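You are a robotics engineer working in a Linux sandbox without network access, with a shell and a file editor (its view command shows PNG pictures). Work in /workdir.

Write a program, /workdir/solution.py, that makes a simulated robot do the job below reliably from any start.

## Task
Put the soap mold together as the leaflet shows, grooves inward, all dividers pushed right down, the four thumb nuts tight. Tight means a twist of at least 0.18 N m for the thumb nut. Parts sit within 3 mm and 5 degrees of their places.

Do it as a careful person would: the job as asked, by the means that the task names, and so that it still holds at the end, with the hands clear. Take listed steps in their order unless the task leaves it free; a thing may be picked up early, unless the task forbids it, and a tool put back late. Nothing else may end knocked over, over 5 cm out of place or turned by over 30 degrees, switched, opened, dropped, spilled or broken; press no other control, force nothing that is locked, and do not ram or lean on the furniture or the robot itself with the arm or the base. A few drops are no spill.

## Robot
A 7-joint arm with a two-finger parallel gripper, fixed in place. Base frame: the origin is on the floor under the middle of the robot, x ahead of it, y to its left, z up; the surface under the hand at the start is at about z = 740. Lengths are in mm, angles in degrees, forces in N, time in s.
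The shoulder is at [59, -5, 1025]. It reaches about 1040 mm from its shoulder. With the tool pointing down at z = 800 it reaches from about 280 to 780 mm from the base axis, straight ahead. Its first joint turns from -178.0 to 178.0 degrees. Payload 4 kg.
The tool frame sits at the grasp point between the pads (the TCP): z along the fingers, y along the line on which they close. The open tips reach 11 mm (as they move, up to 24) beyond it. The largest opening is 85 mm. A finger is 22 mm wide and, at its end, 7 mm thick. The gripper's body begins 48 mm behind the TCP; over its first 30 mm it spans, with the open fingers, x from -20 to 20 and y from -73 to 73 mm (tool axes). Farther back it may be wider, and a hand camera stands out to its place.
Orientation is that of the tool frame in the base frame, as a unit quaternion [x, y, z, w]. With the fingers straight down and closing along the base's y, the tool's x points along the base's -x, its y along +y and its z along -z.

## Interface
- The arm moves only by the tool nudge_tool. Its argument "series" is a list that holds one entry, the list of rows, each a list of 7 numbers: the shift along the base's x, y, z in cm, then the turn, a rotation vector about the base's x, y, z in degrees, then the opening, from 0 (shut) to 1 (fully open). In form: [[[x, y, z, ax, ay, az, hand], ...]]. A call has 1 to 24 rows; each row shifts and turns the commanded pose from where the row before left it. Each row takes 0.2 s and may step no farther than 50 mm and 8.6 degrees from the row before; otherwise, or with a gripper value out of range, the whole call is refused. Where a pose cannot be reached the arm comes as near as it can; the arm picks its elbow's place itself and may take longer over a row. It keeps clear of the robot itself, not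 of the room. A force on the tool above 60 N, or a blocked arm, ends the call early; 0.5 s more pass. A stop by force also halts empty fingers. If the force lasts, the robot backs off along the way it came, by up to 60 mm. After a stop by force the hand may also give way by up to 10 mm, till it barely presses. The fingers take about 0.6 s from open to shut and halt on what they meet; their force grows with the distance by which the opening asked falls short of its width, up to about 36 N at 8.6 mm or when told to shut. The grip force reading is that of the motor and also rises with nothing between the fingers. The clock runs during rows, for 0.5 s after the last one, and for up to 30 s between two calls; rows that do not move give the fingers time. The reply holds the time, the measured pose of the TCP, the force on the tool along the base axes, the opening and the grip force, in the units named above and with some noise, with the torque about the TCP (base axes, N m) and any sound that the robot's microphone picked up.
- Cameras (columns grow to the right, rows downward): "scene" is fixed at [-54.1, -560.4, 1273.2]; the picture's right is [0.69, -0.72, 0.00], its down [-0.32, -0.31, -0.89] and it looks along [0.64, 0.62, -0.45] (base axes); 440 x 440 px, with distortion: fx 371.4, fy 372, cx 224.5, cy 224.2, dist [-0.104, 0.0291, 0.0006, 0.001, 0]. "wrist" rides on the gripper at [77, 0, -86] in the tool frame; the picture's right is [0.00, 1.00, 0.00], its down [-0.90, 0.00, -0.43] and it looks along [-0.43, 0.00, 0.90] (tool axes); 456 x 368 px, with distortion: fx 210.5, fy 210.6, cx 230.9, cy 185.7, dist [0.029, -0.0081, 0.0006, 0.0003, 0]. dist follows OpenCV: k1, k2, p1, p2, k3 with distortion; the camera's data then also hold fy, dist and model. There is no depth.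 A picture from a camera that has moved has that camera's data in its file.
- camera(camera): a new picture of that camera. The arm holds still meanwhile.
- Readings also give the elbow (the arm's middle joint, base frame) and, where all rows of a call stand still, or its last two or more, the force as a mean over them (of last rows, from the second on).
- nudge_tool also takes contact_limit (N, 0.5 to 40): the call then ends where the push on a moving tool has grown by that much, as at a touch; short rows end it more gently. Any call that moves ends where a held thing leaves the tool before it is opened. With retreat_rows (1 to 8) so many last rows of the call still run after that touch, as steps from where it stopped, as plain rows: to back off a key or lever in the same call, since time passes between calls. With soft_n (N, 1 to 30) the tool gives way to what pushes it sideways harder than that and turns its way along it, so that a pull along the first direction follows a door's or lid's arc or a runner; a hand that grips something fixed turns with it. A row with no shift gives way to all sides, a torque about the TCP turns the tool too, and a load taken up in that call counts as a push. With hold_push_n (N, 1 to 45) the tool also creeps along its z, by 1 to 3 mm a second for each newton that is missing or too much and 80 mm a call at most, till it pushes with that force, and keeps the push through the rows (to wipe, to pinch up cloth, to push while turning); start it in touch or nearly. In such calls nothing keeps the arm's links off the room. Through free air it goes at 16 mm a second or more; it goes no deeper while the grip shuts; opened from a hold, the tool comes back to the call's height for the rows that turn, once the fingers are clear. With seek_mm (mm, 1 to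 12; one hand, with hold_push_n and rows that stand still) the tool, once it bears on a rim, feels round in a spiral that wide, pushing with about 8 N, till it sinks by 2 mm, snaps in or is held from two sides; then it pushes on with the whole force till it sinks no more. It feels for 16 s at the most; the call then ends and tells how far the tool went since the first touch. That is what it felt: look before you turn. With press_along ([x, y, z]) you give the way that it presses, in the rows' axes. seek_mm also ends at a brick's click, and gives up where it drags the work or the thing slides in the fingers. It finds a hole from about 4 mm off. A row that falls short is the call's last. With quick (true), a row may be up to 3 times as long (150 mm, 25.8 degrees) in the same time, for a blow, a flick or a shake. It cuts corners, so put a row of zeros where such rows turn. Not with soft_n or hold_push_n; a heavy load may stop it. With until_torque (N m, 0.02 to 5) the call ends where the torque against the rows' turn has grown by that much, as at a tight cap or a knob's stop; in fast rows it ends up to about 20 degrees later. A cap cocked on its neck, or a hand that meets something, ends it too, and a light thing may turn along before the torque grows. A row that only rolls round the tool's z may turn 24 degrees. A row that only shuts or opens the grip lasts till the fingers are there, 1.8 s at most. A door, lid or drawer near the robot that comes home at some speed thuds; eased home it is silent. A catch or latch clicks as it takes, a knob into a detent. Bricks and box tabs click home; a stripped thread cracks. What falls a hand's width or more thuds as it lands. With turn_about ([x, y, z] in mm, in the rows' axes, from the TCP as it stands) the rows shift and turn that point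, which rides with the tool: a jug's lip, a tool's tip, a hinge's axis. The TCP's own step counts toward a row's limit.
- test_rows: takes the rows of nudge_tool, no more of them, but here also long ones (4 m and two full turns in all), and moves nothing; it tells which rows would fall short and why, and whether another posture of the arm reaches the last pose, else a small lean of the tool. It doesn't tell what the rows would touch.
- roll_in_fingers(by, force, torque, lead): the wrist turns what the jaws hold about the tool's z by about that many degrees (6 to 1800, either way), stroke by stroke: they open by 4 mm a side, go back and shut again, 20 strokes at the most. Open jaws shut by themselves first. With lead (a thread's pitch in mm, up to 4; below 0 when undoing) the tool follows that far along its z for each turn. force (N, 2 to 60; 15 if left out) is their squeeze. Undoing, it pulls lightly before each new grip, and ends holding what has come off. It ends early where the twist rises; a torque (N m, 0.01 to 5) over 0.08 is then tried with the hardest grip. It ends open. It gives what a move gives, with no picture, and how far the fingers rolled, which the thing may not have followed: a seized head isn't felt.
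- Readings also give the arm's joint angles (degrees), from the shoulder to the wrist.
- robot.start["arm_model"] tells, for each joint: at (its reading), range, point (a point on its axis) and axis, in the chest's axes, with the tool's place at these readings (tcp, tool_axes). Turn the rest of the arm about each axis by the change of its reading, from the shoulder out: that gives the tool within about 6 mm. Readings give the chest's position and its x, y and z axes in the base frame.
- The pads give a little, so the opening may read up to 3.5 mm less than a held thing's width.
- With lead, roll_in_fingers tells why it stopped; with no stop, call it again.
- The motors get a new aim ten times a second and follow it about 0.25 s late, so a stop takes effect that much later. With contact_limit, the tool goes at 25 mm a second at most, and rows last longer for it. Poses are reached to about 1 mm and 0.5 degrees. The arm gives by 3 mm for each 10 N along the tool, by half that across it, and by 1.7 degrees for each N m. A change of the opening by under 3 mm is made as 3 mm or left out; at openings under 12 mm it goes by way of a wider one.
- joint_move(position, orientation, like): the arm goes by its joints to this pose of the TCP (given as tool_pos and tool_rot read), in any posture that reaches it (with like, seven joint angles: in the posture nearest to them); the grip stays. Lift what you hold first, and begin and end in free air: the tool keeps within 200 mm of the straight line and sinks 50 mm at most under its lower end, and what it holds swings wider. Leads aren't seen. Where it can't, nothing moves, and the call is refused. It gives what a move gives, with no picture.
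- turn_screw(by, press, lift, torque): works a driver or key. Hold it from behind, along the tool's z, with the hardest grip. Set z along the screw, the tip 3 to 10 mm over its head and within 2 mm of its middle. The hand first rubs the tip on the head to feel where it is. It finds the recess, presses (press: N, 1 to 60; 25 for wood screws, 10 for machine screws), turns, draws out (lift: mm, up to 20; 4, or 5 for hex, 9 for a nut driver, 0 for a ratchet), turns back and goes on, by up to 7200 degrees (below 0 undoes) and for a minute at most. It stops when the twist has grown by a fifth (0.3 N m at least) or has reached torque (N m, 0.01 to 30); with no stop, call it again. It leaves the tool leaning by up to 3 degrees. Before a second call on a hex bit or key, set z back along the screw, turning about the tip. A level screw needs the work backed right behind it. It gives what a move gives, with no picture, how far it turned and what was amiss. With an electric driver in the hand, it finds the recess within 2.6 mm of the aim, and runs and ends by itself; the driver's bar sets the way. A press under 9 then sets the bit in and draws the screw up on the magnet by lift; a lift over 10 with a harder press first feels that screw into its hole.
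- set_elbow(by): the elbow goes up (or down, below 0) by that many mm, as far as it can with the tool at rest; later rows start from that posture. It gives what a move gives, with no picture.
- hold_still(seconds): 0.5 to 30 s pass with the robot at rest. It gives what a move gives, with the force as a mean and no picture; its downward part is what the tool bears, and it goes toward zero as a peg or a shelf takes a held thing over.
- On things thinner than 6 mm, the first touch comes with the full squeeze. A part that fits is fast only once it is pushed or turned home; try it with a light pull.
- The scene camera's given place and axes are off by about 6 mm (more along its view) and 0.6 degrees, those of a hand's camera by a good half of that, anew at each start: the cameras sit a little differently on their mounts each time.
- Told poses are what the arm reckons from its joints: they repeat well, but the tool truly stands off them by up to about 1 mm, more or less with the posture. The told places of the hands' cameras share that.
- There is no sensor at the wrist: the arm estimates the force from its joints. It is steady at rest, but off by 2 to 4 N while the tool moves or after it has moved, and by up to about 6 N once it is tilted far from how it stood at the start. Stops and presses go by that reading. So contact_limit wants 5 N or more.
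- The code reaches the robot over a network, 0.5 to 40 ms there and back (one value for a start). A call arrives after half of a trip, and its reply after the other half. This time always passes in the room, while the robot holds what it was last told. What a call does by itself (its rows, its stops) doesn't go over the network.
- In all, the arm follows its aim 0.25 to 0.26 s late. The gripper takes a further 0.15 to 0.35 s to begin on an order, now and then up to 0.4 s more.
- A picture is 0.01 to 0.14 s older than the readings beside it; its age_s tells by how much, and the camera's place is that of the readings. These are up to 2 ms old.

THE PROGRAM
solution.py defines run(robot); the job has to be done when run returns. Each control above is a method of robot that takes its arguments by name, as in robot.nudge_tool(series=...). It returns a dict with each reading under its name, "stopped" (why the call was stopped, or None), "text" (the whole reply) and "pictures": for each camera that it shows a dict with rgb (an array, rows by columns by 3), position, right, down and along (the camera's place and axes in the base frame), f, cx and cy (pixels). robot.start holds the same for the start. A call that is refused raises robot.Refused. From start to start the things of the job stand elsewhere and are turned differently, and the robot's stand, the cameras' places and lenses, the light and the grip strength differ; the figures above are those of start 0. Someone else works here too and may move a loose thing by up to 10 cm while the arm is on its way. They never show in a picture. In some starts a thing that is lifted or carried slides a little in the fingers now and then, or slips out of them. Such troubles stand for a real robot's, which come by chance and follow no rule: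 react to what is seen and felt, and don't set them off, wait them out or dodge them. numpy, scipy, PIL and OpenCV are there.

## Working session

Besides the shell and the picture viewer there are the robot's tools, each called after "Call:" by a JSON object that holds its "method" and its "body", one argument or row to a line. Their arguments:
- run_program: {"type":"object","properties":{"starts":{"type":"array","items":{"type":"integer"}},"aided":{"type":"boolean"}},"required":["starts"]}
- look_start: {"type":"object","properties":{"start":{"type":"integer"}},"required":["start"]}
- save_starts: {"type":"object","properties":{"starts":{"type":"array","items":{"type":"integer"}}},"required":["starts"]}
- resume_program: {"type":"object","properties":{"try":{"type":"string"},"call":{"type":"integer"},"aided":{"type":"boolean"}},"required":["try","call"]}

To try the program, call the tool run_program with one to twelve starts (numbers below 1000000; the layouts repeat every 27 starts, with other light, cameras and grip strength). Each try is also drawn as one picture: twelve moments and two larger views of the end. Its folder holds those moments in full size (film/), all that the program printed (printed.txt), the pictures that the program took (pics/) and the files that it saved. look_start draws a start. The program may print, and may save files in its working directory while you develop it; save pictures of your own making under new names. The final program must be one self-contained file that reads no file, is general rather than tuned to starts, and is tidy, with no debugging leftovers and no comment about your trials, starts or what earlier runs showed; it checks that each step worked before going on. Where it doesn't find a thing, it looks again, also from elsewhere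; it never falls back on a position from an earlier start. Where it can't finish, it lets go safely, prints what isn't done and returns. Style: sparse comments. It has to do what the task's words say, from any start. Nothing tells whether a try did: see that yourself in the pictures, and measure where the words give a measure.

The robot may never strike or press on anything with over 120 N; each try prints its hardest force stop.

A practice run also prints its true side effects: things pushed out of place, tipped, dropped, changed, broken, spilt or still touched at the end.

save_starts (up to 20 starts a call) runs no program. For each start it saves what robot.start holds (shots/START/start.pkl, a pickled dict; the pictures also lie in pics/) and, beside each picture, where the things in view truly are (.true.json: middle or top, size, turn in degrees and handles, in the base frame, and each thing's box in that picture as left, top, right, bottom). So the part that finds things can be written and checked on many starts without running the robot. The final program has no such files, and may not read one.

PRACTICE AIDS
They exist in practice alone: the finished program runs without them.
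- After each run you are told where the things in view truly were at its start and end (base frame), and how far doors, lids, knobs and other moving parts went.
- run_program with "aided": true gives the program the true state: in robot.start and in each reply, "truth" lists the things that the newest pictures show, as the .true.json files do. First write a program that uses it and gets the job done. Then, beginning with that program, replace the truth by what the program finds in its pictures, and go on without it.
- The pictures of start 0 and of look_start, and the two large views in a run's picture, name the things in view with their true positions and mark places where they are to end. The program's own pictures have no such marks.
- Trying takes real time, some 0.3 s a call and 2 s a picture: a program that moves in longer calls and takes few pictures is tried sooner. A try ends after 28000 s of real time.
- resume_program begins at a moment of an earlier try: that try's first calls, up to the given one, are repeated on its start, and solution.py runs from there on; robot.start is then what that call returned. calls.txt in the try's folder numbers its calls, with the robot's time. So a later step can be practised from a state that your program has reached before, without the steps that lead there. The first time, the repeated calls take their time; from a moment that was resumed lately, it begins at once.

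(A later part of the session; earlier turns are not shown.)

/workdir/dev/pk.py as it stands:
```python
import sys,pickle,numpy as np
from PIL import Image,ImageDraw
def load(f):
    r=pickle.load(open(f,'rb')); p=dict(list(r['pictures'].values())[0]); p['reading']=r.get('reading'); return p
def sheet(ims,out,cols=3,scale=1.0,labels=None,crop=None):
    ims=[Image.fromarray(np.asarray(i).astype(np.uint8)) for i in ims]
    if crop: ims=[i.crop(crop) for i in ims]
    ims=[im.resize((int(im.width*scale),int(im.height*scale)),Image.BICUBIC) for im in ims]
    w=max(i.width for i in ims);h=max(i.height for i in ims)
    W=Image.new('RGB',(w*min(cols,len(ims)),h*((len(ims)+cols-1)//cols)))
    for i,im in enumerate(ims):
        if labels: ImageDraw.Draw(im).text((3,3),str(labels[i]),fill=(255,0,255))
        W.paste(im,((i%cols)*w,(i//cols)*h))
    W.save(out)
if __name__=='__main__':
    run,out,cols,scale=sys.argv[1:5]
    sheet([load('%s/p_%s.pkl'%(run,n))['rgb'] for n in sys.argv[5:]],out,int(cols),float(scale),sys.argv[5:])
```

```bash
cd /workdir; sed -n '421,$p' src/50_job.py; cat dev/dbg.py dev/env.py dev/mk.sh dev/t8.py
```

```text
                return True
        return False

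    def insert(self, seat, like):
        for _ in range(4):
            goal = self.hover(seat, like)
            self.settle(seat, goal)
            if self.feel_in(seat, goal):
                seat.part = self.release()
                seat.part.T = goal
                return
            self.look()  #DBG
            log('   FAILED', truth_of(TRUE_NAME[seat.shape], self.held.T[:3, 3]), 'mine', self.held.T[:3, 3])  #DBG
            self.check_held()
            self.arm.slide(Z * (goal[2, 3] + seat.rims[0] + 25 - (self.arm.aimed @ self.grip)[2, 3]), step=8)
            self.check_mold()
        raise Trouble(f'the {seat.shape.name} does not go in')

    # ------------------------------------------------------------ making room and reach

    def free_spot(self, near, keep_clear=()):
        """A level place on the board with room for a nut and the fingers."""
        spots = apply(self.board.T, [(x, y, BOARD_Z - TABLE_Z) for x in range(-410, 411, 10) for y in range(-140, 141, 10)])
        parts = self.obstacles() + list(keep_clear)
        room = np.min([gap(spots + Z * 12, p) if p is not self.board else
                       gap(spots + Z * 500, Part(BOARD, p.T)) for p in parts], axis=0)
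        rails = Part(Shape('rails', 0, 0, 0), self.board.T)
        rails.shape.boxes = BOARD.boxes[1:]
        room = np.minimum(room, gap(spots + Z * 5, rails) + 10)
        cost = np.linalg.norm(spots - near, axis=1) + 40 * np.maximum(0, 48 - room)
        for spot in spots[np.argsort(cost)]:
            if all(reachable(aim(spot + Z * z), 700) for z in (25, 150)):
                return spot
        raise Trouble('there is no free place on the board')

    def plan_nut_grasp(self, nut):
        """A straight-down grasp of a nut: grasp and opening."""
        centre, options = middle(nut), []
        ways = (0, 180) if not nut.square else range(-90, 91, 15)
        way = yaw_of(self.board.T) + 90 if nut.square else heading(nut.T[:3, 2])
        for turned, opening, lowest in product(ways, (42, 37), (0, 2, 4, 6)):
            floor = nut.T[2, 3] + 3.5 if nut.square else BOARD_Z - 1
            T = aim((*centre[:2], floor + lowest + tip_length(2 * NUT_R) - 1), way + turned)
            if reachable(T) and reachable(shifted(T, Z * 45)):
                options.append((0.1 * abs(lean_and_roll(T)[1] if not nut.square else turned) + 3 * lowest - opening, T, opening))
        for _, T, opening in sorted(options, key=lambda o: o[0]):
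            if clearance(T, opening, self.obstacles(nut)) > 1.5:
                return inv(nut.T) @ T, opening
        raise Trouble('a nut cannot be reached')

    def set_aside(self, nut, views, keep_clear=()):
        """Lays a nut flat on a free place."""
        arm = self.arm
        G, opening = self.plan_nut_grasp(nut)
        self.pick(nut, views, G, opening)
        lean = 50 if tilt_of(nut.T) > 52 else 0
        spot = self.free_spot(nut.T[:3, 3] + X * 150 * (lean > 0), keep_clear)
        T = aim(spot, yaw_of(self.board.T) + 90, lean)
        lowest = min(apply(T @ self.grip, NUT.points)[:, 2].min(),
                     apply(T, [(x, 0, tip_length(arm.opening)) for x in (-11, 11)])[:, 2].min() - 1)
        T = shifted(T, np.r_[(spot - apply(T @ self.grip, Z * NUT_H / 2))[:2], BOARD_Z + 0.7 - lowest])
        self.go(shifted(T, Z * 20))
        arm.move(T, step=8, contact_limit=8)
        rep(arm, '  set down', T)  #DBG
        self.release(30)
        nut.T = flat(*spot)
        self.loose.append(nut)

    def pull_needed(self):
        """How far the mold has to come toward the robot for the hand to stand upright over every stud."""
        for pull in range(0, 250, 2):
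            hands = [aim(apply(self.base.T, (x, y - pull, STUD_TOP + 40))) for x, y in STUDS]
            if all(norm(wrist_of(T)) < (724 if pull == 0 else 719) for T in hands):
                return pull
        raise Trouble('the mold stands out of reach')

    def bring_near(self):
        pull, arm = self.pull_needed(), self.arm
        if not pull:
            return
        swept = Part(BASE, self.base.T @ flat(0, -pull, 0))
        log('pull', pull)  #DBG
        for _ in range(8):
            nuts = [p for p in self.loose if p.shape is NUT and gap(middle(p), swept) < NUT_R + 14]
            if not nuts:
                break
            self.set_aside(*self.inspect(nuts[0]), [swept])
        self.check_mold()
        side = self.seats[0].part
        T = min((side.T @ grasp(SIDE, CROSS_X / 2, way, 0, 22) for way in (0, 180)), key=lambda T: abs(lean_and_roll(T)[1]))
        arm.asked = SIDE.width + 18
        self.go(shifted(T, Z * 40))
        if arm.move(T, step=12, contact_limit=12):
            raise Trouble('the fingers met something beside the near side')
        arm.grip(0)
        start = arm.T
        arm.slide(-self.base.T[:3, 1] * (pull + 1), step=6)
        rep(arm, '  pulled', arm.aimed)  #DBG
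        self.shift_mold(shifted(self.base.T, (arm.T - start)[:3, 3] * [1, 1, 0]))
        arm.move(arm.T)
        arm.grip(SIDE.width + 18)
        arm.slide(Z * 50, step=20)
        self.check_mold()

    # ------------------------------------------------------------ steps

    def next_loose(self, seat):
        for _ in range(3):
            parts = [p for p in self.loose if p.shape is seat.shape]
            if parts and self.board:
                goal = self.base.T @ seat.T
                wrong_way = [(p.shape is END and p.T[:3, 0] @ goal[:3, 0] < 0) for p in parts]
                return min(zip(parts, wrong_way), key=lambda o: norm(o[0].T[:3, 3] - goal[:3, 3]) + 1000 * o[1])[0]
            self.survey()
        raise Trouble(f'no {seat.shape.name} is in sight')

    def fill(self, seat):
        if self.seats[0].part:
            self.bring_near()
        part, views = self.inspect(self.next_loose(seat))
        if seat.shape is NUT:
            return self.fill_nut(seat, part, views)
        goal = self.base.T @ seat.T
        plan = self.plan_grasp(part, [goal] if seat.shape in (SIDE, END) else [goal, goal @ HALF_TURN])
        if not plan:
            raise Trouble(f'the {seat.shape.name} cannot be reached')
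        G, opening, goal = plan
        log('  plan', untwist(G @ inv(aim((0, 0, 0)))), opening)  #DBG
        self.pick(part, views, G, opening)
        self.insert(seat, goal)
        self.check_mold()

    def fill_nut(self, seat, nut, views):
        arm = self.arm
        for _ in range(3):
            if nut.square:
                break
            self.set_aside(nut, views)
            nut, views = self.inspect(nut)
        G, opening = self.plan_nut_grasp(nut)
        self.pick(nut, views, G, opening)
        self.grip = inv(aim((0, 0, 0))) @ pose(apply(aim((0, 0, 0)), self.grip[:3, 3]))
        goal = self.hover(seat, flat(0, 0, 0, 0))
        goal = flat(*goal[:3, 3], heading(goal[:3, 3]))
        T = goal @ inv(self.grip)
        arm.move(shifted(T, Z * (NUT_H + 3)), step=10)
        rep(arm, '  over stud', arm.aimed)  #DBG
        log('  nut z', (arm.T @ self.grip)[2, 3] - goal[2, 3], 'call', arm.robot.calls)  #DBG
        keep_job(self, 'nut')  #DBG
        for _ in range(12):
            arm.slide(-Z * 2, step=1)
            rep(arm, '  nut down', arm.aimed)  #DBG
            if arm.T[2, 3] - arm.aimed[2, 3] > 2:
                break
        self.look()
        log('  nut', truth_of('thumb nut', arm.T[:3, 3]))  #DBG
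        for _ in range(5):
            arm.reading = arm.robot.roll_in_fingers(by=720, force=15, torque=0.3, lead=1)
            log('  roll', [l for l in arm.reading['text'].split('\n') if l[:4] not in ('ches', 'elbo', 'join')])  #DBG
            arm.aimed, arm.asked = arm.T, arm.opening
            self.look()
            log('  nut', truth_of('thumb nut', arm.T[:3, 3]))  #DBG
            if arm.reading['stopped']:
                break
        seat.part = self.release()
        seat.part.T = goal
        self.check_mold()
        raise Trouble('enough')

    def run(self):
        self.find_base()
        self.survey()
        for seat in self.seats[11 * (self.base.T[0, 3] < 552 and self.base.T[1, 3] < 100):]:
            log('=== seat', self.seats.index(seat), seat.shape.name, 'call', self.arm.robot.calls)  #DBG
            keep_job(self, self.seats.index(seat))  #DBG
            for attempt in range(4):
                try:
                    self.fill(seat)
                    break
                except Trouble as trouble:
                    log('RETRY', trouble)  #DBG
                    if attempt == 3 or self.held or seat.part:
                        raise
                    self.arm.grip(max(self.arm.asked, self.arm.opening + 10))


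def run(robot):
    robot = Spy(robot)  #DBG
    job = Job(robot)
    try:
        job.run()
    except Trouble as trouble:
        log('TROUBLE', trouble)  #DBG
        print(f'Not done: {trouble}.', sum(bool(s.part) for s in job.seats), 'cpu %d' % time.process_time())

import pickle,time
cv2.setNumThreads(1)
np.set_printoptions(precision=2,suppress=True,linewidth=250)
SPY=[None];LOGF=[None]
class Spy:
    def __init__(s,robot): s.r=robot;s.start=robot.start;s.calls=0;s.t=robot.start['time_s'];s.truth=robot.start.get('truth');s.n=0;s.Refused=robot.Refused;SPY[0]=s
    def __getattr__(s,k):
        f=getattr(s.r,k)
        def g(**kw):
            r=f(**kw);s.calls+=1;s.t=r.get('time_s',s.t)
            if k=='camera': s.truth=r.get('truth')
            if r.get('sound'): log('   SOUND',r['sound'])
            if r.get('stopped') and 'contact_limit' not in kw: log('   STOP',r['stopped'])
            return r
        return g
def log(*a):
    if SPY[0] is None:
        if LOGF[0]: print(*a)
        return
    if LOGF[0] is None: LOGF[0]=open('log.txt','w')
    print('%4d'%SPY[0].t,*a,file=LOGF[0],flush=True)
def keep_view(v):
    s=SPY[0];s.n+=1
    pickle.dump(dict(jpg=cv2.imencode('.png',v.rgb.astype(np.uint8))[1],hand=v.hand,mount=v.mount.copy(),focal=v.focal,centre=v.centre,dist=v.dist,gripper=v.gripper.boxes,carried=[(p.shape.name,p.T) for p in v.carried],truth=s.truth,call=s.calls),open('v%03d.pkl'%s.n,'wb'))
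    log('      view',s.n,'call',s.calls)
SH={'mold base':BASE,'grooved side':SIDE,'mold end':END,'long divider':LONG,'cross divider':CROSS,'clamp batten':BATTEN,'thumb nut':NUT}
def describe(p):
    R=turn(-Z*yaw_of(p.T))@p.T[:3,:3];s='%s %s yaw %.2f rp %s sup %.2f/%d'%(p.shape.name,np.round(p.T[:3,3],1),yaw_of(p.T),np.round(rotvec(R)[:2],1),p.support,p.seen)
    tr=[t for t in (SPY[0] and SPY[0].truth or []) if SH.get(t['name']) is p.shape or (t['name']=='mold base' and p.shape.name=='mold')]
    if tr:
        c=apply(p.T,(0,0,44 if p.shape.name in('mold','base') else p.shape.height/2));t=min(tr,key=lambda t:norm(c-t['centre']))
        s+=' | true d %s yaw %d tilt %d'%(np.round(c-t['centre'],1),t['yaw'],t['tilt'])
    return s
def show(p,tag=''): print(tag,describe(p))
def rep(a,tag,goal=None):
    r=a.reading
    e='' if goal is None else 'err %s %s'%(a.T[:3,3]-goal[:3,3],rotvec(a.T[:3,:3]@goal[:3,:3].T))
    log(tag,a.T[:3,3],e,'F',r['contact_force'],r['ft_torque'],'w',r['grip_width'],r['gripper_force'],r['stopped'] or '')
def truth_parts(tr):
    out=[]
    for t in tr:
        if t['name'] in SH:
            s=SH[t['name']];c=t['centre']
            out.append(Part(s,flat(c[0],c[1],t['foot_top_z'][0] if t['tilt']==0 else c[2]-s.height/2,t['yaw']+(90 if s is BATTEN else 0))))
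    return out
def truth_of(name,p):
    tr=[t for t in (SPY[0].truth or []) if t['name']==name]
    return min(tr,key=lambda t:norm(np.array(t['centre'])-p)) if tr else None
SHAPES={s.name:s for s in (BOARD,BASE,SIDE,END,LONG,CROSS,BATTEN,NUT)}
def keep_job(j,tag):
    P=lambda p:None if p is None else (p.shape.name,p.T,p.square)
    pickle.dump(dict(board=P(j.board),base=P(j.base),held=P(j.held),grip=j.grip,loose=[P(p) for p in j.loose],seats=[P(s.part) for s in j.seats],mount=j.arm.mount,aimed=j.arm.aimed,asked=j.arm.asked,call=SPY[0].calls),open('job_%s.pkl'%tag,'wb'))
def load_job(j,d):
    def P(x):
        if x is None: return None
        p=Part(SHAPES[x[0]],np.array(x[1]));p.square=x[2];return p
    j.board,j.base,j.held=P(d['board']),P(d['base']),P(d['held']);j.grip=d['grip'];j.loose=[P(x) for x in d['loose']];j.surveys=1
    for s,x in zip(j.seats,d['seats']): s.part=P(x)
    j.arm.mount,j.arm.aimed,j.arm.asked=d['mount'],d['aimed'],d['asked'];SPY[0].calls=d['call']
TRUE_NAME={v:k for k,v in SH.items()}
import glob,sys,os,json
os.chdir('/workdir');sys.path.insert(0,'dev')
for f in sorted(glob.glob('src/[0-8]*.py'))+['dev/dbg.py','dev/draw.py']: exec(compile(open(f).read(),f,'exec'))
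from pk import sheet
from PIL import Image
BYNAME={s.name:s for s in (BASE,SIDE,END,LONG,CROSS,BATTEN,NUT)}
def loadv(run,n,mount=None):
    d=pickle.load(open('%s/v%03d.pkl'%(run,n),'rb'))
    v=View(dict(rgb=cv2.imdecode(d['jpg'],1),f=d['focal'][0],fy=d['focal'][1],cx=d['centre'][0],cy=d['centre'][1],dist=d['dist']),d['hand'],85,d['mount'] if mount is None else mount)
    v.gripper.boxes=d['gripper'];v.carried=[Part(BYNAME[k],T) for k,T in d['carried']];v.truth=d['truth'];return v
#!/bin/bash
cd /workdir; cat src/[0-8]*.py dev/dbg.py "$@" > solution.py; python3 -m py_compile solution.py
exec(open('dev/env.py').read())
import re
def checks(r):
    out=[];last=[];k=0;done=0
    for l in open(r+'/log.txt'):
        m=re.search(r'view (\d+)',l)
        if m: last=(last+[int(m[1])])[-2:]
        m=re.search(r'=== seat (\d+)',l)
        if m: k=done=int(m[1])
        if ' press ' in l: done=k+1
        m=re.search(r'track mold \[([^\]]*)\] yaw (\S+)',l)
        if m: out.append((last,done,flat(*np.array(m[1].split(),float)[:2],BOARD_Z,float(m[2]))))
    return out
def nominal(T,n): return [Part(BASE,T)]+[Part(s.shape,T@s.T) for s in seats()[:n]]
def tb(v): return np.array([t['centre'][:2] for t in v.truth if t['name']=='mold base'][0])
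if __name__=='__main__' and len(sys.argv)>1:
    ims=[]
    for r,i in (('runs/013_start11',8),('runs/013_start6',2)):
        ns,n,T=checks(r)[i]
        vs=[loadv(r,k) for k in ns];T[:2,3]=tb(vs[0])+[.5,.3];ps=nominal(T,n)
        ims+=[overlay(v,ps) for v in vs]
    sheet(ims,'v/a.png',2,1)
```

```bash
cd /workdir; ls runs | tr '\n' ' '; ls runs/013_start11 | head -30; ls runs/013_start11 | wc -l; cat dev/st.py dev/vw.py dev/draw.py dev/pk.py; grep -v "view \|cand" runs/013_start11/log.txt | sed -n 1,110p | cut -c1-200
```

```text
002_start1 004_start0 005_start0 006_start0 007_start0 008_start1 009_start22 010_start0 010_start1 010_start10 010_start11 010_start2 010_start3 010_start4 010_start5 010_start6 010_start7 010_start8 010_start9 011_start11 011_start6 011_start9 012_start11 012_start19 012_start4 012_start6 012_start9 013_start1 013_start11 013_start19 013_start4 013_start6 013_start9 calls.txt
film
film.png
job_0.pkl
job_1.pkl
job_10.pkl
job_11.pkl
job_2.pkl
job_3.pkl
job_4.pkl
job_5.pkl
job_6.pkl
job_7.pkl
job_8.pkl
job_9.pkl
job_nut.pkl
log.txt
pics
printed.txt
solution.py
v001.pkl
v002.pkl
v003.pkl
v004.pkl
v005.pkl
v006.pkl
v007.pkl
v008.pkl
v009.pkl
v010.pkl
140
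import sys,re,glob,numpy as np
np.set_printoptions(precision=1,suppress=True,linewidth=200)
for r in sorted(glob.glob('runs/%s_*'%sys.argv[1])):
    D={}
    for l in open(r+'/log.txt'):
        m=re.match(r'\s*\d+\s+(base|level|above|found|track|stayed) .*true d \[([^\]]*)\]',l)
        if m:
            d=np.array(m[2].split(),float)
            if abs(d).max()<6: D.setdefault(m[1],[]).append(d[:2])
    print(r,' '.join('%s %s±%s'%(k,np.mean(v,0),np.std(v,0)) for k,v in D.items()))
    if len(sys.argv)>2: print('   track',' '.join(str(v) for v in D.get('track',[])));print('   stay ',' '.join(str(v) for v in D.get('stayed',[])))
import sys,pickle,cv2,glob
sys.path.insert(0,'/workdir/dev')
from pk import sheet
# vw.py cols scale run:n,n,n ...
ims=[];lab=[]
for a in sys.argv[3:]:
    r,ns=a.split(':');r=glob.glob('/workdir/runs/*'+r)[0]
    for n in ns.split(','): ims.append(cv2.imdecode(pickle.load(open('%s/v%03d.pkl'%(r,int(n)),'rb'))['jpg'],1));lab.append(r.split('/')[-1]+' '+n)
sheet(ims,'/workdir/v/a.png',int(sys.argv[1]),float(sys.argv[2]),lab)
np.set_printoptions(precision=2,suppress=True,linewidth=200)
def show(p,tag=''):
    R=turn(-Z*yaw_of(p.T))@p.T[:3,:3]
    print(tag,p.shape.name,p.T[:3,3],'yaw %.2f'%yaw_of(p.T),'rp',rotvec(R)[:2],'sup %.2f/%d'%(p.support,p.seen),'sd',p.spread)
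def overlay(v,parts,k=2,scene=None):
    im=cv2.resize(np.clip(255*(v.rgb/255)**.8,0,255).astype(np.uint8),None,fx=k,fy=k,interpolation=cv2.INTER_CUBIC)
    for p in parts:
        _,_,uv,n=v.outline(p,scene or parts)
        if not len(uv): continue
        o,s=v.edges(uv,n,1.5)
        for q,a,b in zip(uv,o,s):
            cv2.circle(im,tuple(int(x) for x in np.round(((q+.5)*k-.5)*16)),16,(0,255,0) if abs(a)<.75 and b>.8 else (255,0,255),-1,cv2.LINE_AA,4)
    return im
import sys,pickle,numpy as np
from PIL import Image,ImageDraw
def load(f):
    r=pickle.load(open(f,'rb')); p=dict(list(r['pictures'].values())[0]); p['reading']=r.get('reading'); return p
def sheet(ims,out,cols=3,scale=1.0,labels=None,crop=None):
    ims=[Image.fromarray(np.asarray(i).astype(np.uint8)) for i in ims]
    if crop: ims=[i.crop(crop) for i in ims]
    ims=[im.resize((int(im.width*scale),int(im.height*scale)),Image.BICUBIC) for im in ims]
    w=max(i.width for i in ims);h=max(i.height for i in ims)
    W=Image.new('RGB',(w*min(cols,len(ims)),h*((len(ims)+cols-1)//cols)))
    for i,im in enumerate(ims):
        if labels: ImageDraw.Draw(im).text((3,3),str(labels[i]),fill=(255,0,255))
        W.paste(im,((i%cols)*w,(i//cols)*h))
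    W.save(out)
if __name__=='__main__':
    run,out,cols,scale=sys.argv[1:5]
    sheet([load('%s/p_%s.pkl'%(run,n))['rgb'] for n in sys.argv[5:]],out,int(cols),float(scale),sys.argv[5:])
  23 base base [711.6 102.  749. ] yaw -89.11 rp [ 0. -0.] sup 0.68/1541 | true d [ 0.6 -0.   0. ] yaw -89 tilt 0 mount [-1.89  1.2   0.51 -0.01  0.21  0.24]
  36   loose side [673.2 302.  749.2] yaw -179.23 rp [0.1 0.2] sup 0.82/1491 | true d [1.1 0.  0.7] yaw -179 tilt 0
  36   loose side [672.2 356.9 749.3] yaw 0.86 rp [ 0.2 -0. ] sup 0.75/1185 | true d [ 1.2 -0.1  0.8] yaw 1 tilt 0
  36   loose end [670.8 457.3 749.3] yaw 0.82 rp [ 0.4 -0.1] sup 0.80/588 | true d [0.7 0.1 0.8] yaw 1 tilt 0
  36   loose end [671.3 413.2 749.1] yaw -179.05 rp [-1.7 -0.1] sup 0.78/762 | true d [0.4 0.6 0.6] yaw -179 tilt 0
  36   loose long divider [ 679.2 -136.4  749.8] yaw 0.86 rp [-0.  -0.1] sup 0.79/606 | true d [-0.8 -0.4  1.3] yaw 1 tilt 0
  36   loose long divider [678.7 -99.  749.7] yaw 0.82 rp [-1.   0.2] sup 0.76/855 | true d [-0.2 -0.6  1.2] yaw 1 tilt 0
  36   loose cross divider [ 681.  -174.2  750.2] yaw 0.75 rp [ 0.2 -0.3] sup 0.72/444 | true d [ 0.9 -0.3  1.7] yaw 1 tilt 0
  36   loose cross divider [ 681.6 -250.2  749.9] yaw 0.69 rp [-0.2 -0.1] sup 0.64/389 | true d [-0.4 -0.1  1.4] yaw 1 tilt 0
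  36   loose cross divider [ 682.  -211.7  749.3] yaw 0.29 rp [ 0.5 -2.2] sup 0.58/476 | true d [0.2 0.2 0.8] yaw 1 tilt 0
  36   loose batten [633.6 518.4 749.4] yaw -1.18 rp [ 2.7 -0.2] sup 0.83/554 | true d [0.6 1.1 0.4] yaw -91 tilt 0
  36   loose batten [ 656.2 -395.5  743.8] yaw 62.00 rp [-13.   -0.1] sup 0.52/252 | true d [ 1.2 -1.  -2.3] yaw -27 tilt 3
  36   loose nut [550.9 135.7 748.3] yaw -0.02 rp [ 3.6 -0.8] sup 0.70/483 | true d [ 0.7  0.2 -0.2] yaw -89 tilt 0
  36   loose nut [537.   53.  748.2] yaw -0.02 rp [ 2.1 -1. ] sup 0.65/438 | true d [-0.1  0.7 -0.3] yaw -96 tilt 0
  36   loose nut [482.   97.  740.1] yaw 0.00 rp [0.2 2.5] sup 0.67/388 | true d [ 0.3 -0.1  0.6] yaw 157 tilt 0
  36   loose nut [519.1 197.8 748.4] yaw 0.00 rp [-0.1 -0.9] sup 0.65/363 | true d [ 1.   0.8 -0.1] yaw 110 tilt 0
  36 === seat 0 side call 24
  50   near side [673.8 302.1 748.6] yaw -179.17 rp [-0.2 -0.2] sup 0.80/415 | true d [1.9 0.1 0.1] yaw -179 tilt 0
  50   level side [673.8 302.  748.8] yaw -179.18 rp [-0. -0.] sup 0.79/413 | true d [ 1.8 -0.   0.3] yaw -179 tilt 0 True
  50   plan [-33.56   0.    37.17  15.69  -0.   179.32] 36.0
  53   above side [673.7 302.3 748.2] yaw -179.24 rp [-0.2 -0.1] sup 0.82/125 | true d [ 1.7  0.3 -0.3] yaw -179 tilt 0
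  53   found side [673.7 302.2 748.3] yaw -179.22 rp [-0. -0.] sup 0.80/540 | true d [ 1.7  0.2 -0.2] yaw -179 tilt 0
  56   at grasp [706.7 302.5 785.1] err [-0.55 -0.12 -0.32] [0.01 0.12 0.03] F [-0.1, -0.6, 1.6] [0.29, -0.08, 0.17] w 36.0 0.0 
  57   gripped [707.6 302.1 785.3] err [ 0.35 -0.52 -0.12] [0.01 0.12 0.03] F [0.1, -0.4, 1.4] [0.17, -0.04, 0.07] w 20.0 44.7 
  57   grip adopt [ 0.18 -0.45 -0.04 -0.01 -0.   -0.11] sup 0.94/73
  63   hover [619.1 135.4 888.2] err [-0.09  0.79  0.07] [ 0.01  0.25 -0.09] F [1.5, 0.0, -2.0] [0.11, 0.03, 0.08] w 20.0 44.7 
  63   grip loose [-0.04  0.36 -0.21 -0.02  0.06  0.21] sup 0.97/73
  63    true {'name': 'grooved side', 'centre': [619.0, 100.0, 874.0], 'size': [300.0, 20.0, 45.0], 'yaw': -89.0, 'tilt': 0, 'foot_top_z': [852.0, 897.0]} mine [619.04 101.32 851.1 ]
  63   stayed mold [711.9 102.  749. ] yaw -89.01 rp [-0. -0.] sup 0.49/131 | true d [ 0.9 -0.   0. ] yaw -89 tilt 0 moved [ 0.01  0.27 -0.01 -0.   -0.01  0.1 ]
  67    settle [-0.16  0.2   0.89  0.01  0.07  0.11] F [-1.7  0.3  8.6]
  71     feel 70.0 1 [0 0] lag [-0.73  0.26] F [-0.2  0.8 -0.3]
  72     feel 70.0 0 [0 0] lag [-0.44 -0.06] F [ 0.3  0.7 -0.5]
  73     step 64.0 lag [-0.81 -0.79] F [ 0.3  1.  -0.4]
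  74     step 61.0 lag [-0.41 -0.39] F [0.2 0.8 0. ]
  75     step 58.0 lag [-0.21 -0.19] F [0.6 0.7 0.3]
  77     feel 51.0 1 [0 0] lag [-0.15  3.08] F [-0.4 -0.7  3.5]
  78     feel 51.0 1 [1.1 0. ] lag [-0.98  2.62] F [0.6 1.4 1.9]
  80     feel 51.0 1 [0.55 0.95] lag [-0.73  2.47] F [-0.3 -0.3  2.8]
  82     feel 51.0 1 [-0.55  0.95] lag [-0.32 -0.76] F [-0.1 -0.8 -0.6]
  83     feel 51.0 0 [0 0] lag [3.17 1.32] F [-1.9  0.6  2.5]
  85     feel 51.0 0 [1.1 0. ] lag [2.57 0.72] F [-0.5 -0.3  2. ]
  86     feel 51.0 0 [0.55 0.95] lag [2.38 0.2 ] F [-2.1 -0.1  1.4]
  88     feel 51.0 0 [-0.55  0.95] lag [ 2.2  -0.01] F [-1.7  1.   0.4]
  89     feel 51.0 0 [-1.1  0. ] lag [2.12 0.67] F [-2.1  1.5  1.3]
  91     feel 51.0 0 [-0.55 -0.95] lag [ 0.03 -0.33] F [-0.6 -0.4  0.1]
  91     step 45.0 lag [ 0.36 -0.37] F [ 0.2 -0.2  0.1]
  92     step 42.0 lag [-0.17 -0.53] F [-0.5 -0.2  0.6]
  93     step 39.0 lag [-0.2 -0.2] F [-0.2  0.2  0.6]
  98     sink (0, 0) level -0.1 lag [3.3  4.41] F [-1.9 -1.3  6.2] False
  99     press level -0.1 lag [ 9.99 10.01] F [-5.9 -1.8 15.4]
 108   track mold [712.7 102.1 749. ] yaw -89.22 rp [-0.1 -0. ] sup 0.76/987 | true d [1.8 0.2 0. ] yaw -89 tilt 0 moved [-0.15  1.1  -0.01 -0.05 -0.05 -0.11]
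 108    rel side           [-0.2  -0.11  0.68  0.01 -0.04 -0.12] sup 0.91/381
 108 === seat 1 side call 72
 108 pull 82
 112   near nut [551.  136.2 748.8] yaw 0.00 rp [ 5.  -0.4] sup 0.83/97 | true d [1.  0.5 0.2] yaw -89 tilt 0
 112   level nut [550.9 135.2 748.9] yaw 0.00 rp [-0. -0.] sup 0.77/103 | true d [0.9 0.2 0.4] yaw -89 tilt 0 True
 115   above nut [551.1 135.1 748.7] yaw -0.00 rp [-0. -0.] sup 0.73/66 | true d [1.1 0.1 0.2] yaw -89 tilt 0
 115   found nut [551.  135.1 748.7] yaw 0.00 rp [-0. -0.] sup 0.74/170 | true d [1.  0.1 0.2] yaw -89 tilt 0
 119   at grasp [551.3 135.6 774.1] err [0.26 0.53 0.01] [-0.23  0.   -0.05] F [-0.3, -0.1, 1.2] [0.14, -0.36, 0.06] w 42.5 0.1 
 120   gripped [551.2 135.5 774. ] err [ 0.16  0.43 -0.09] [-0.23  0.   -0.05] F [-0.2, 0.0, 1.1] [0.15, -0.36, 0.07] w 28.1 44.7 
 120   grip adopt [-0.2   0.43  0.03  0.   -0.01  0.  ] sup 0.59/48
 126   set down [553.2 299.8 774.8] err [ 0.14  0.14 -0.25] [-0.23 -0.   -0.05] F [-0.1, -0.6, 1.4] [0.1, -0.06, 0.26] w 28.1 44.4 
 135   near nut [537.6  53.5 748.5] yaw 0.03 rp [ 4.1 -0. ] sup 0.88/107 | true d [ 0.6  1.  -0. ] yaw -96 tilt 0
 135   level nut [537.5  52.8 748.9] yaw 0.03 rp [ 0. -0.] sup 0.84/95 | true d [0.5 0.8 0.4] yaw -96 tilt 0 True
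 137   above nut [537.7  52.8 748.6] yaw 0.02 rp [-0. -0.] sup 0.73/66 | true d [0.7 0.8 0.1] yaw -96 tilt 0
 137   found nut [537.7  52.8 748.6] yaw 0.03 rp [-0. -0.] sup 0.79/161 | true d [0.7 0.8 0.1] yaw -96 tilt 0
 141   at grasp [538.3  53.4 773.9] err [ 0.64  0.62 -0.12] [-0.34 -0.23  0.17] F [0.4, -0.1, 1.3] [0.22, -0.05, -0.16] w 42.5 0.0 
 143   gripped [538.3  53.3 774. ] err [ 0.64  0.52 -0.02] [-0.34 -0.23  0.17] F [0.6, -0.2, 1.4] [0.18, -0.06, -0.14] w 27.5 44.6 
 143   grip adopt [-0.26  0.51  0.03  0.   -0.01 -0.  ] sup 0.50/48
 149   set down [ 541.  -180.3  774.9] err [ 0.15  0.32 -0.26] [-0.23 -0.12  0.17] F [0.3, -0.8, 1.5] [0.21, -0.05, 0.22] w 27.5 44.9 
 158   near nut [519.  197.9 748.6] yaw 0.02 rp [0.8 0.9] sup 0.71/100 | true d [1.1 0.8 0.1] yaw 110 tilt 0
 158   level nut [519.  197.8 748.9] yaw 0.02 rp [-0.  0.] sup 0.74/98 | true d [1.  0.8 0.4] yaw 110 tilt 0 True
 161   above nut [518.9 197.4 748.6] yaw 0.04 rp [-0. -0.] sup 0.74/66 | true d [0.9 0.4 0.1] yaw 110 tilt 0
 161   found nut [518.9 197.4 748.7] yaw 0.02 rp [-0.  0.] sup 0.74/165 | true d [0.9 0.4 0.2] yaw 110 tilt 0
 164   at grasp [519.  197.6 773.8] err [ 0.06  0.2  -0.32] [-0.22 -0.    0.06] F [0.1, 0.0, 1.5] [0.35, 0.06, -0.09] w 42.5 0.0 
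 165   gripped [518.9 197.6 773.7] err [-0.04  0.2  -0.42] [-0.22 -0.    0.06] F [0.0, 0.1, 1.5] [0.3, 0.02, -0.09] w 25.9 44.5 
 165   grip adopt [-0.06  0.19  0.02  0.    0.    0.  ] sup 0.54/42
 171   set down [531.2 419.4 774.5] err [ 0.27  0.05 -0.23] [-0.23 -0.    0.06] F [-0.6, -0.1, 2.5] [0.23, -0.14, 0.08] w 25.9 44.8 
 179   track mold [712.4 101.9 749. ] yaw -89.15 rp [-0.  0.] sup 0.73/992 | true d [ 1.4 -0.1 -0. ] yaw -89 tilt 0 moved [ 0.04 -0.35 -0.04 -0.04  0.01 -0.03]
 179    rel side           [-0.17 -0.1   0.45 -0.07  0.14 -0.16] sup 0.94/381
 191   pulled [540.3 127.4 814.1] err [3.3 0.  1. ] [ 0.35 -0.39  0.28] F [6.4, -0.3, 1.5] [0.36, -0.11, 0.16] w 20.0 45.0 
 200   track mold [633.5 101.4 749.1] yaw -88.94 rp [-0.1 -0. ] sup 0.74/968 | true d [-0.4  0.4  0.1] yaw -89 tilt 0 moved [-0.57  0.37  0.07 -0.08 -0.    0.21]
 200    rel side           [-0.33  0.24 -0.46 -0.05  0.09 -0.09] sup 0.93/265
 204   near side [672.5 357.3 749.9] yaw 0.84 rp [0.4 0.2] sup 0.72/357 | true d [1.6 0.2 1.4] yaw 1 tilt 0
 204   level side [672.6 357.2 749. ] yaw 0.86 rp [ 0. -0.] sup 0.76/351 | true d [1.6 0.2 0.5] yaw 1 tilt 0 True
 204   plan [ 33.56   0.    37.17   0.   -10.     0.  ] 36.0
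 207   above side [672.4 356.9 748.5] yaw 0.75 rp [0.  0.1] sup 0.87/127 | true d [ 1.4 -0.1  0. ] yaw 1 tilt 0
 207   found side [672.4 356.9 748.5] yaw 0.77 rp [ 0.1 -0. ] sup 0.78/481 | true d [ 1.4 -0.1  0. ] yaw 1 tilt 0
 211   at grasp [705.8 357.5 784.6] err [-0.17  0.16 -1.1 ] [0.09 0.02 0.27] F [-0.2, -0.4, 0.9] [0.31, -0.13, -0.01] w 36.0 0.0 
 212   gripped [705.9 357.3 785.7] err [-0.07 -0.04 -0.  ] [-0.03  0.02  0.26] F [-0.1, -0.7, 0.5] [0.26, -0.39, -0.03] w 20.0 44.9 
 212   grip adopt [ 0.29  0.21 -0.   -0.    0.01 -0.17] sup 0.93/74
 218   hover [725.  135.5 888.8] err [-0.14 -0.56  0.55] [ 0.14  0.15 -0.09] F [0.1, -0.4, -0.9] [0.42, -0.09, 0.07] w 20.0 45.2 
 218   grip loose [-0.03 -0.13 -0.16 -0.04 -0.15  0.1 ] sup 0.96/74
 218    true {'name': 'grooved side', 'centre': [726.0, 102.0, 875.0], 'size': [300.0, 20.0, 45.0], 'yaw': 91.0, 'tilt': 0, 'foot_top_z': [852.0, 897.0]} mine [725.31 102.41 851.54]
 218   stayed mold [630.6 101.4 749.1] yaw -89.27 rp [-0. -0.] sup 0.84/145 | true d [-3.4  0.4  0.1] yaw -89 tilt 0 moved [-0.15 -2.72 -0.02 -0.01 -0.01 -0.26]
 222    settle [-0.23  0.37  0.75  0.01 -0.02  0.1 ] F [-2.4 -1.   9.1]
 226     feel 70.0 0 [0 0] lag [-0.08 -1.49] F [ 0.2 -0.3 -0.5]
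 227     feel 70.0 1 [0 0] lag [-0.22 -0.97] F [-0.1  0.   0.3]
 228     step 64.0 lag [-0.75 -1.15] F [-0.1 -0.3  0.5]
 229     step 61.0 lag [-0.15 -0.55] F [-0.1 -0.3  0.5]
 230     step 58.0 lag [-0.25 -0.65] F [ 0.3 -0.2  0.7]
 232     feel 51.0 0 [0 0] lag [-0.2  -0.48] F [ 0.5 -0.8 -0.1]
 234     feel 51.0 1 [0 0] lag [0.21 0.18] F [ 0.3 -0.7 -0.4]
 234     step 45.0 lag [-0.12  0.21] F [ 0.  -0.1 -0.3]
 235     step 42.0 lag [-0.42 -0.09] F [ 0.  -0.2  0.4]
 236     step 39.0 lag [-0.32  0.01] F [-0.1 -0.2  0.4]
 240     sink (0, 0) level 0.1 lag [3.98 4.31] F [-2.   0.2  8. ] False
 242     press level 0.1 lag [ 9.98 10.04] F [-2.3 -0.4 13.2]
 251   track mold [633.3 101.5 749.2] yaw -88.88 rp [ 0.  -0.1] sup 0.68/1316 | true d [-0.7  0.6  0.2] yaw -89 tilt 0 moved [-0.27 -0.04  0.1   0.02 -0.06  0.12]
 251    rel side           [-0.57 -0.62 -0.76 -0.04  0.24 -0.22] sup 0.91/283
```

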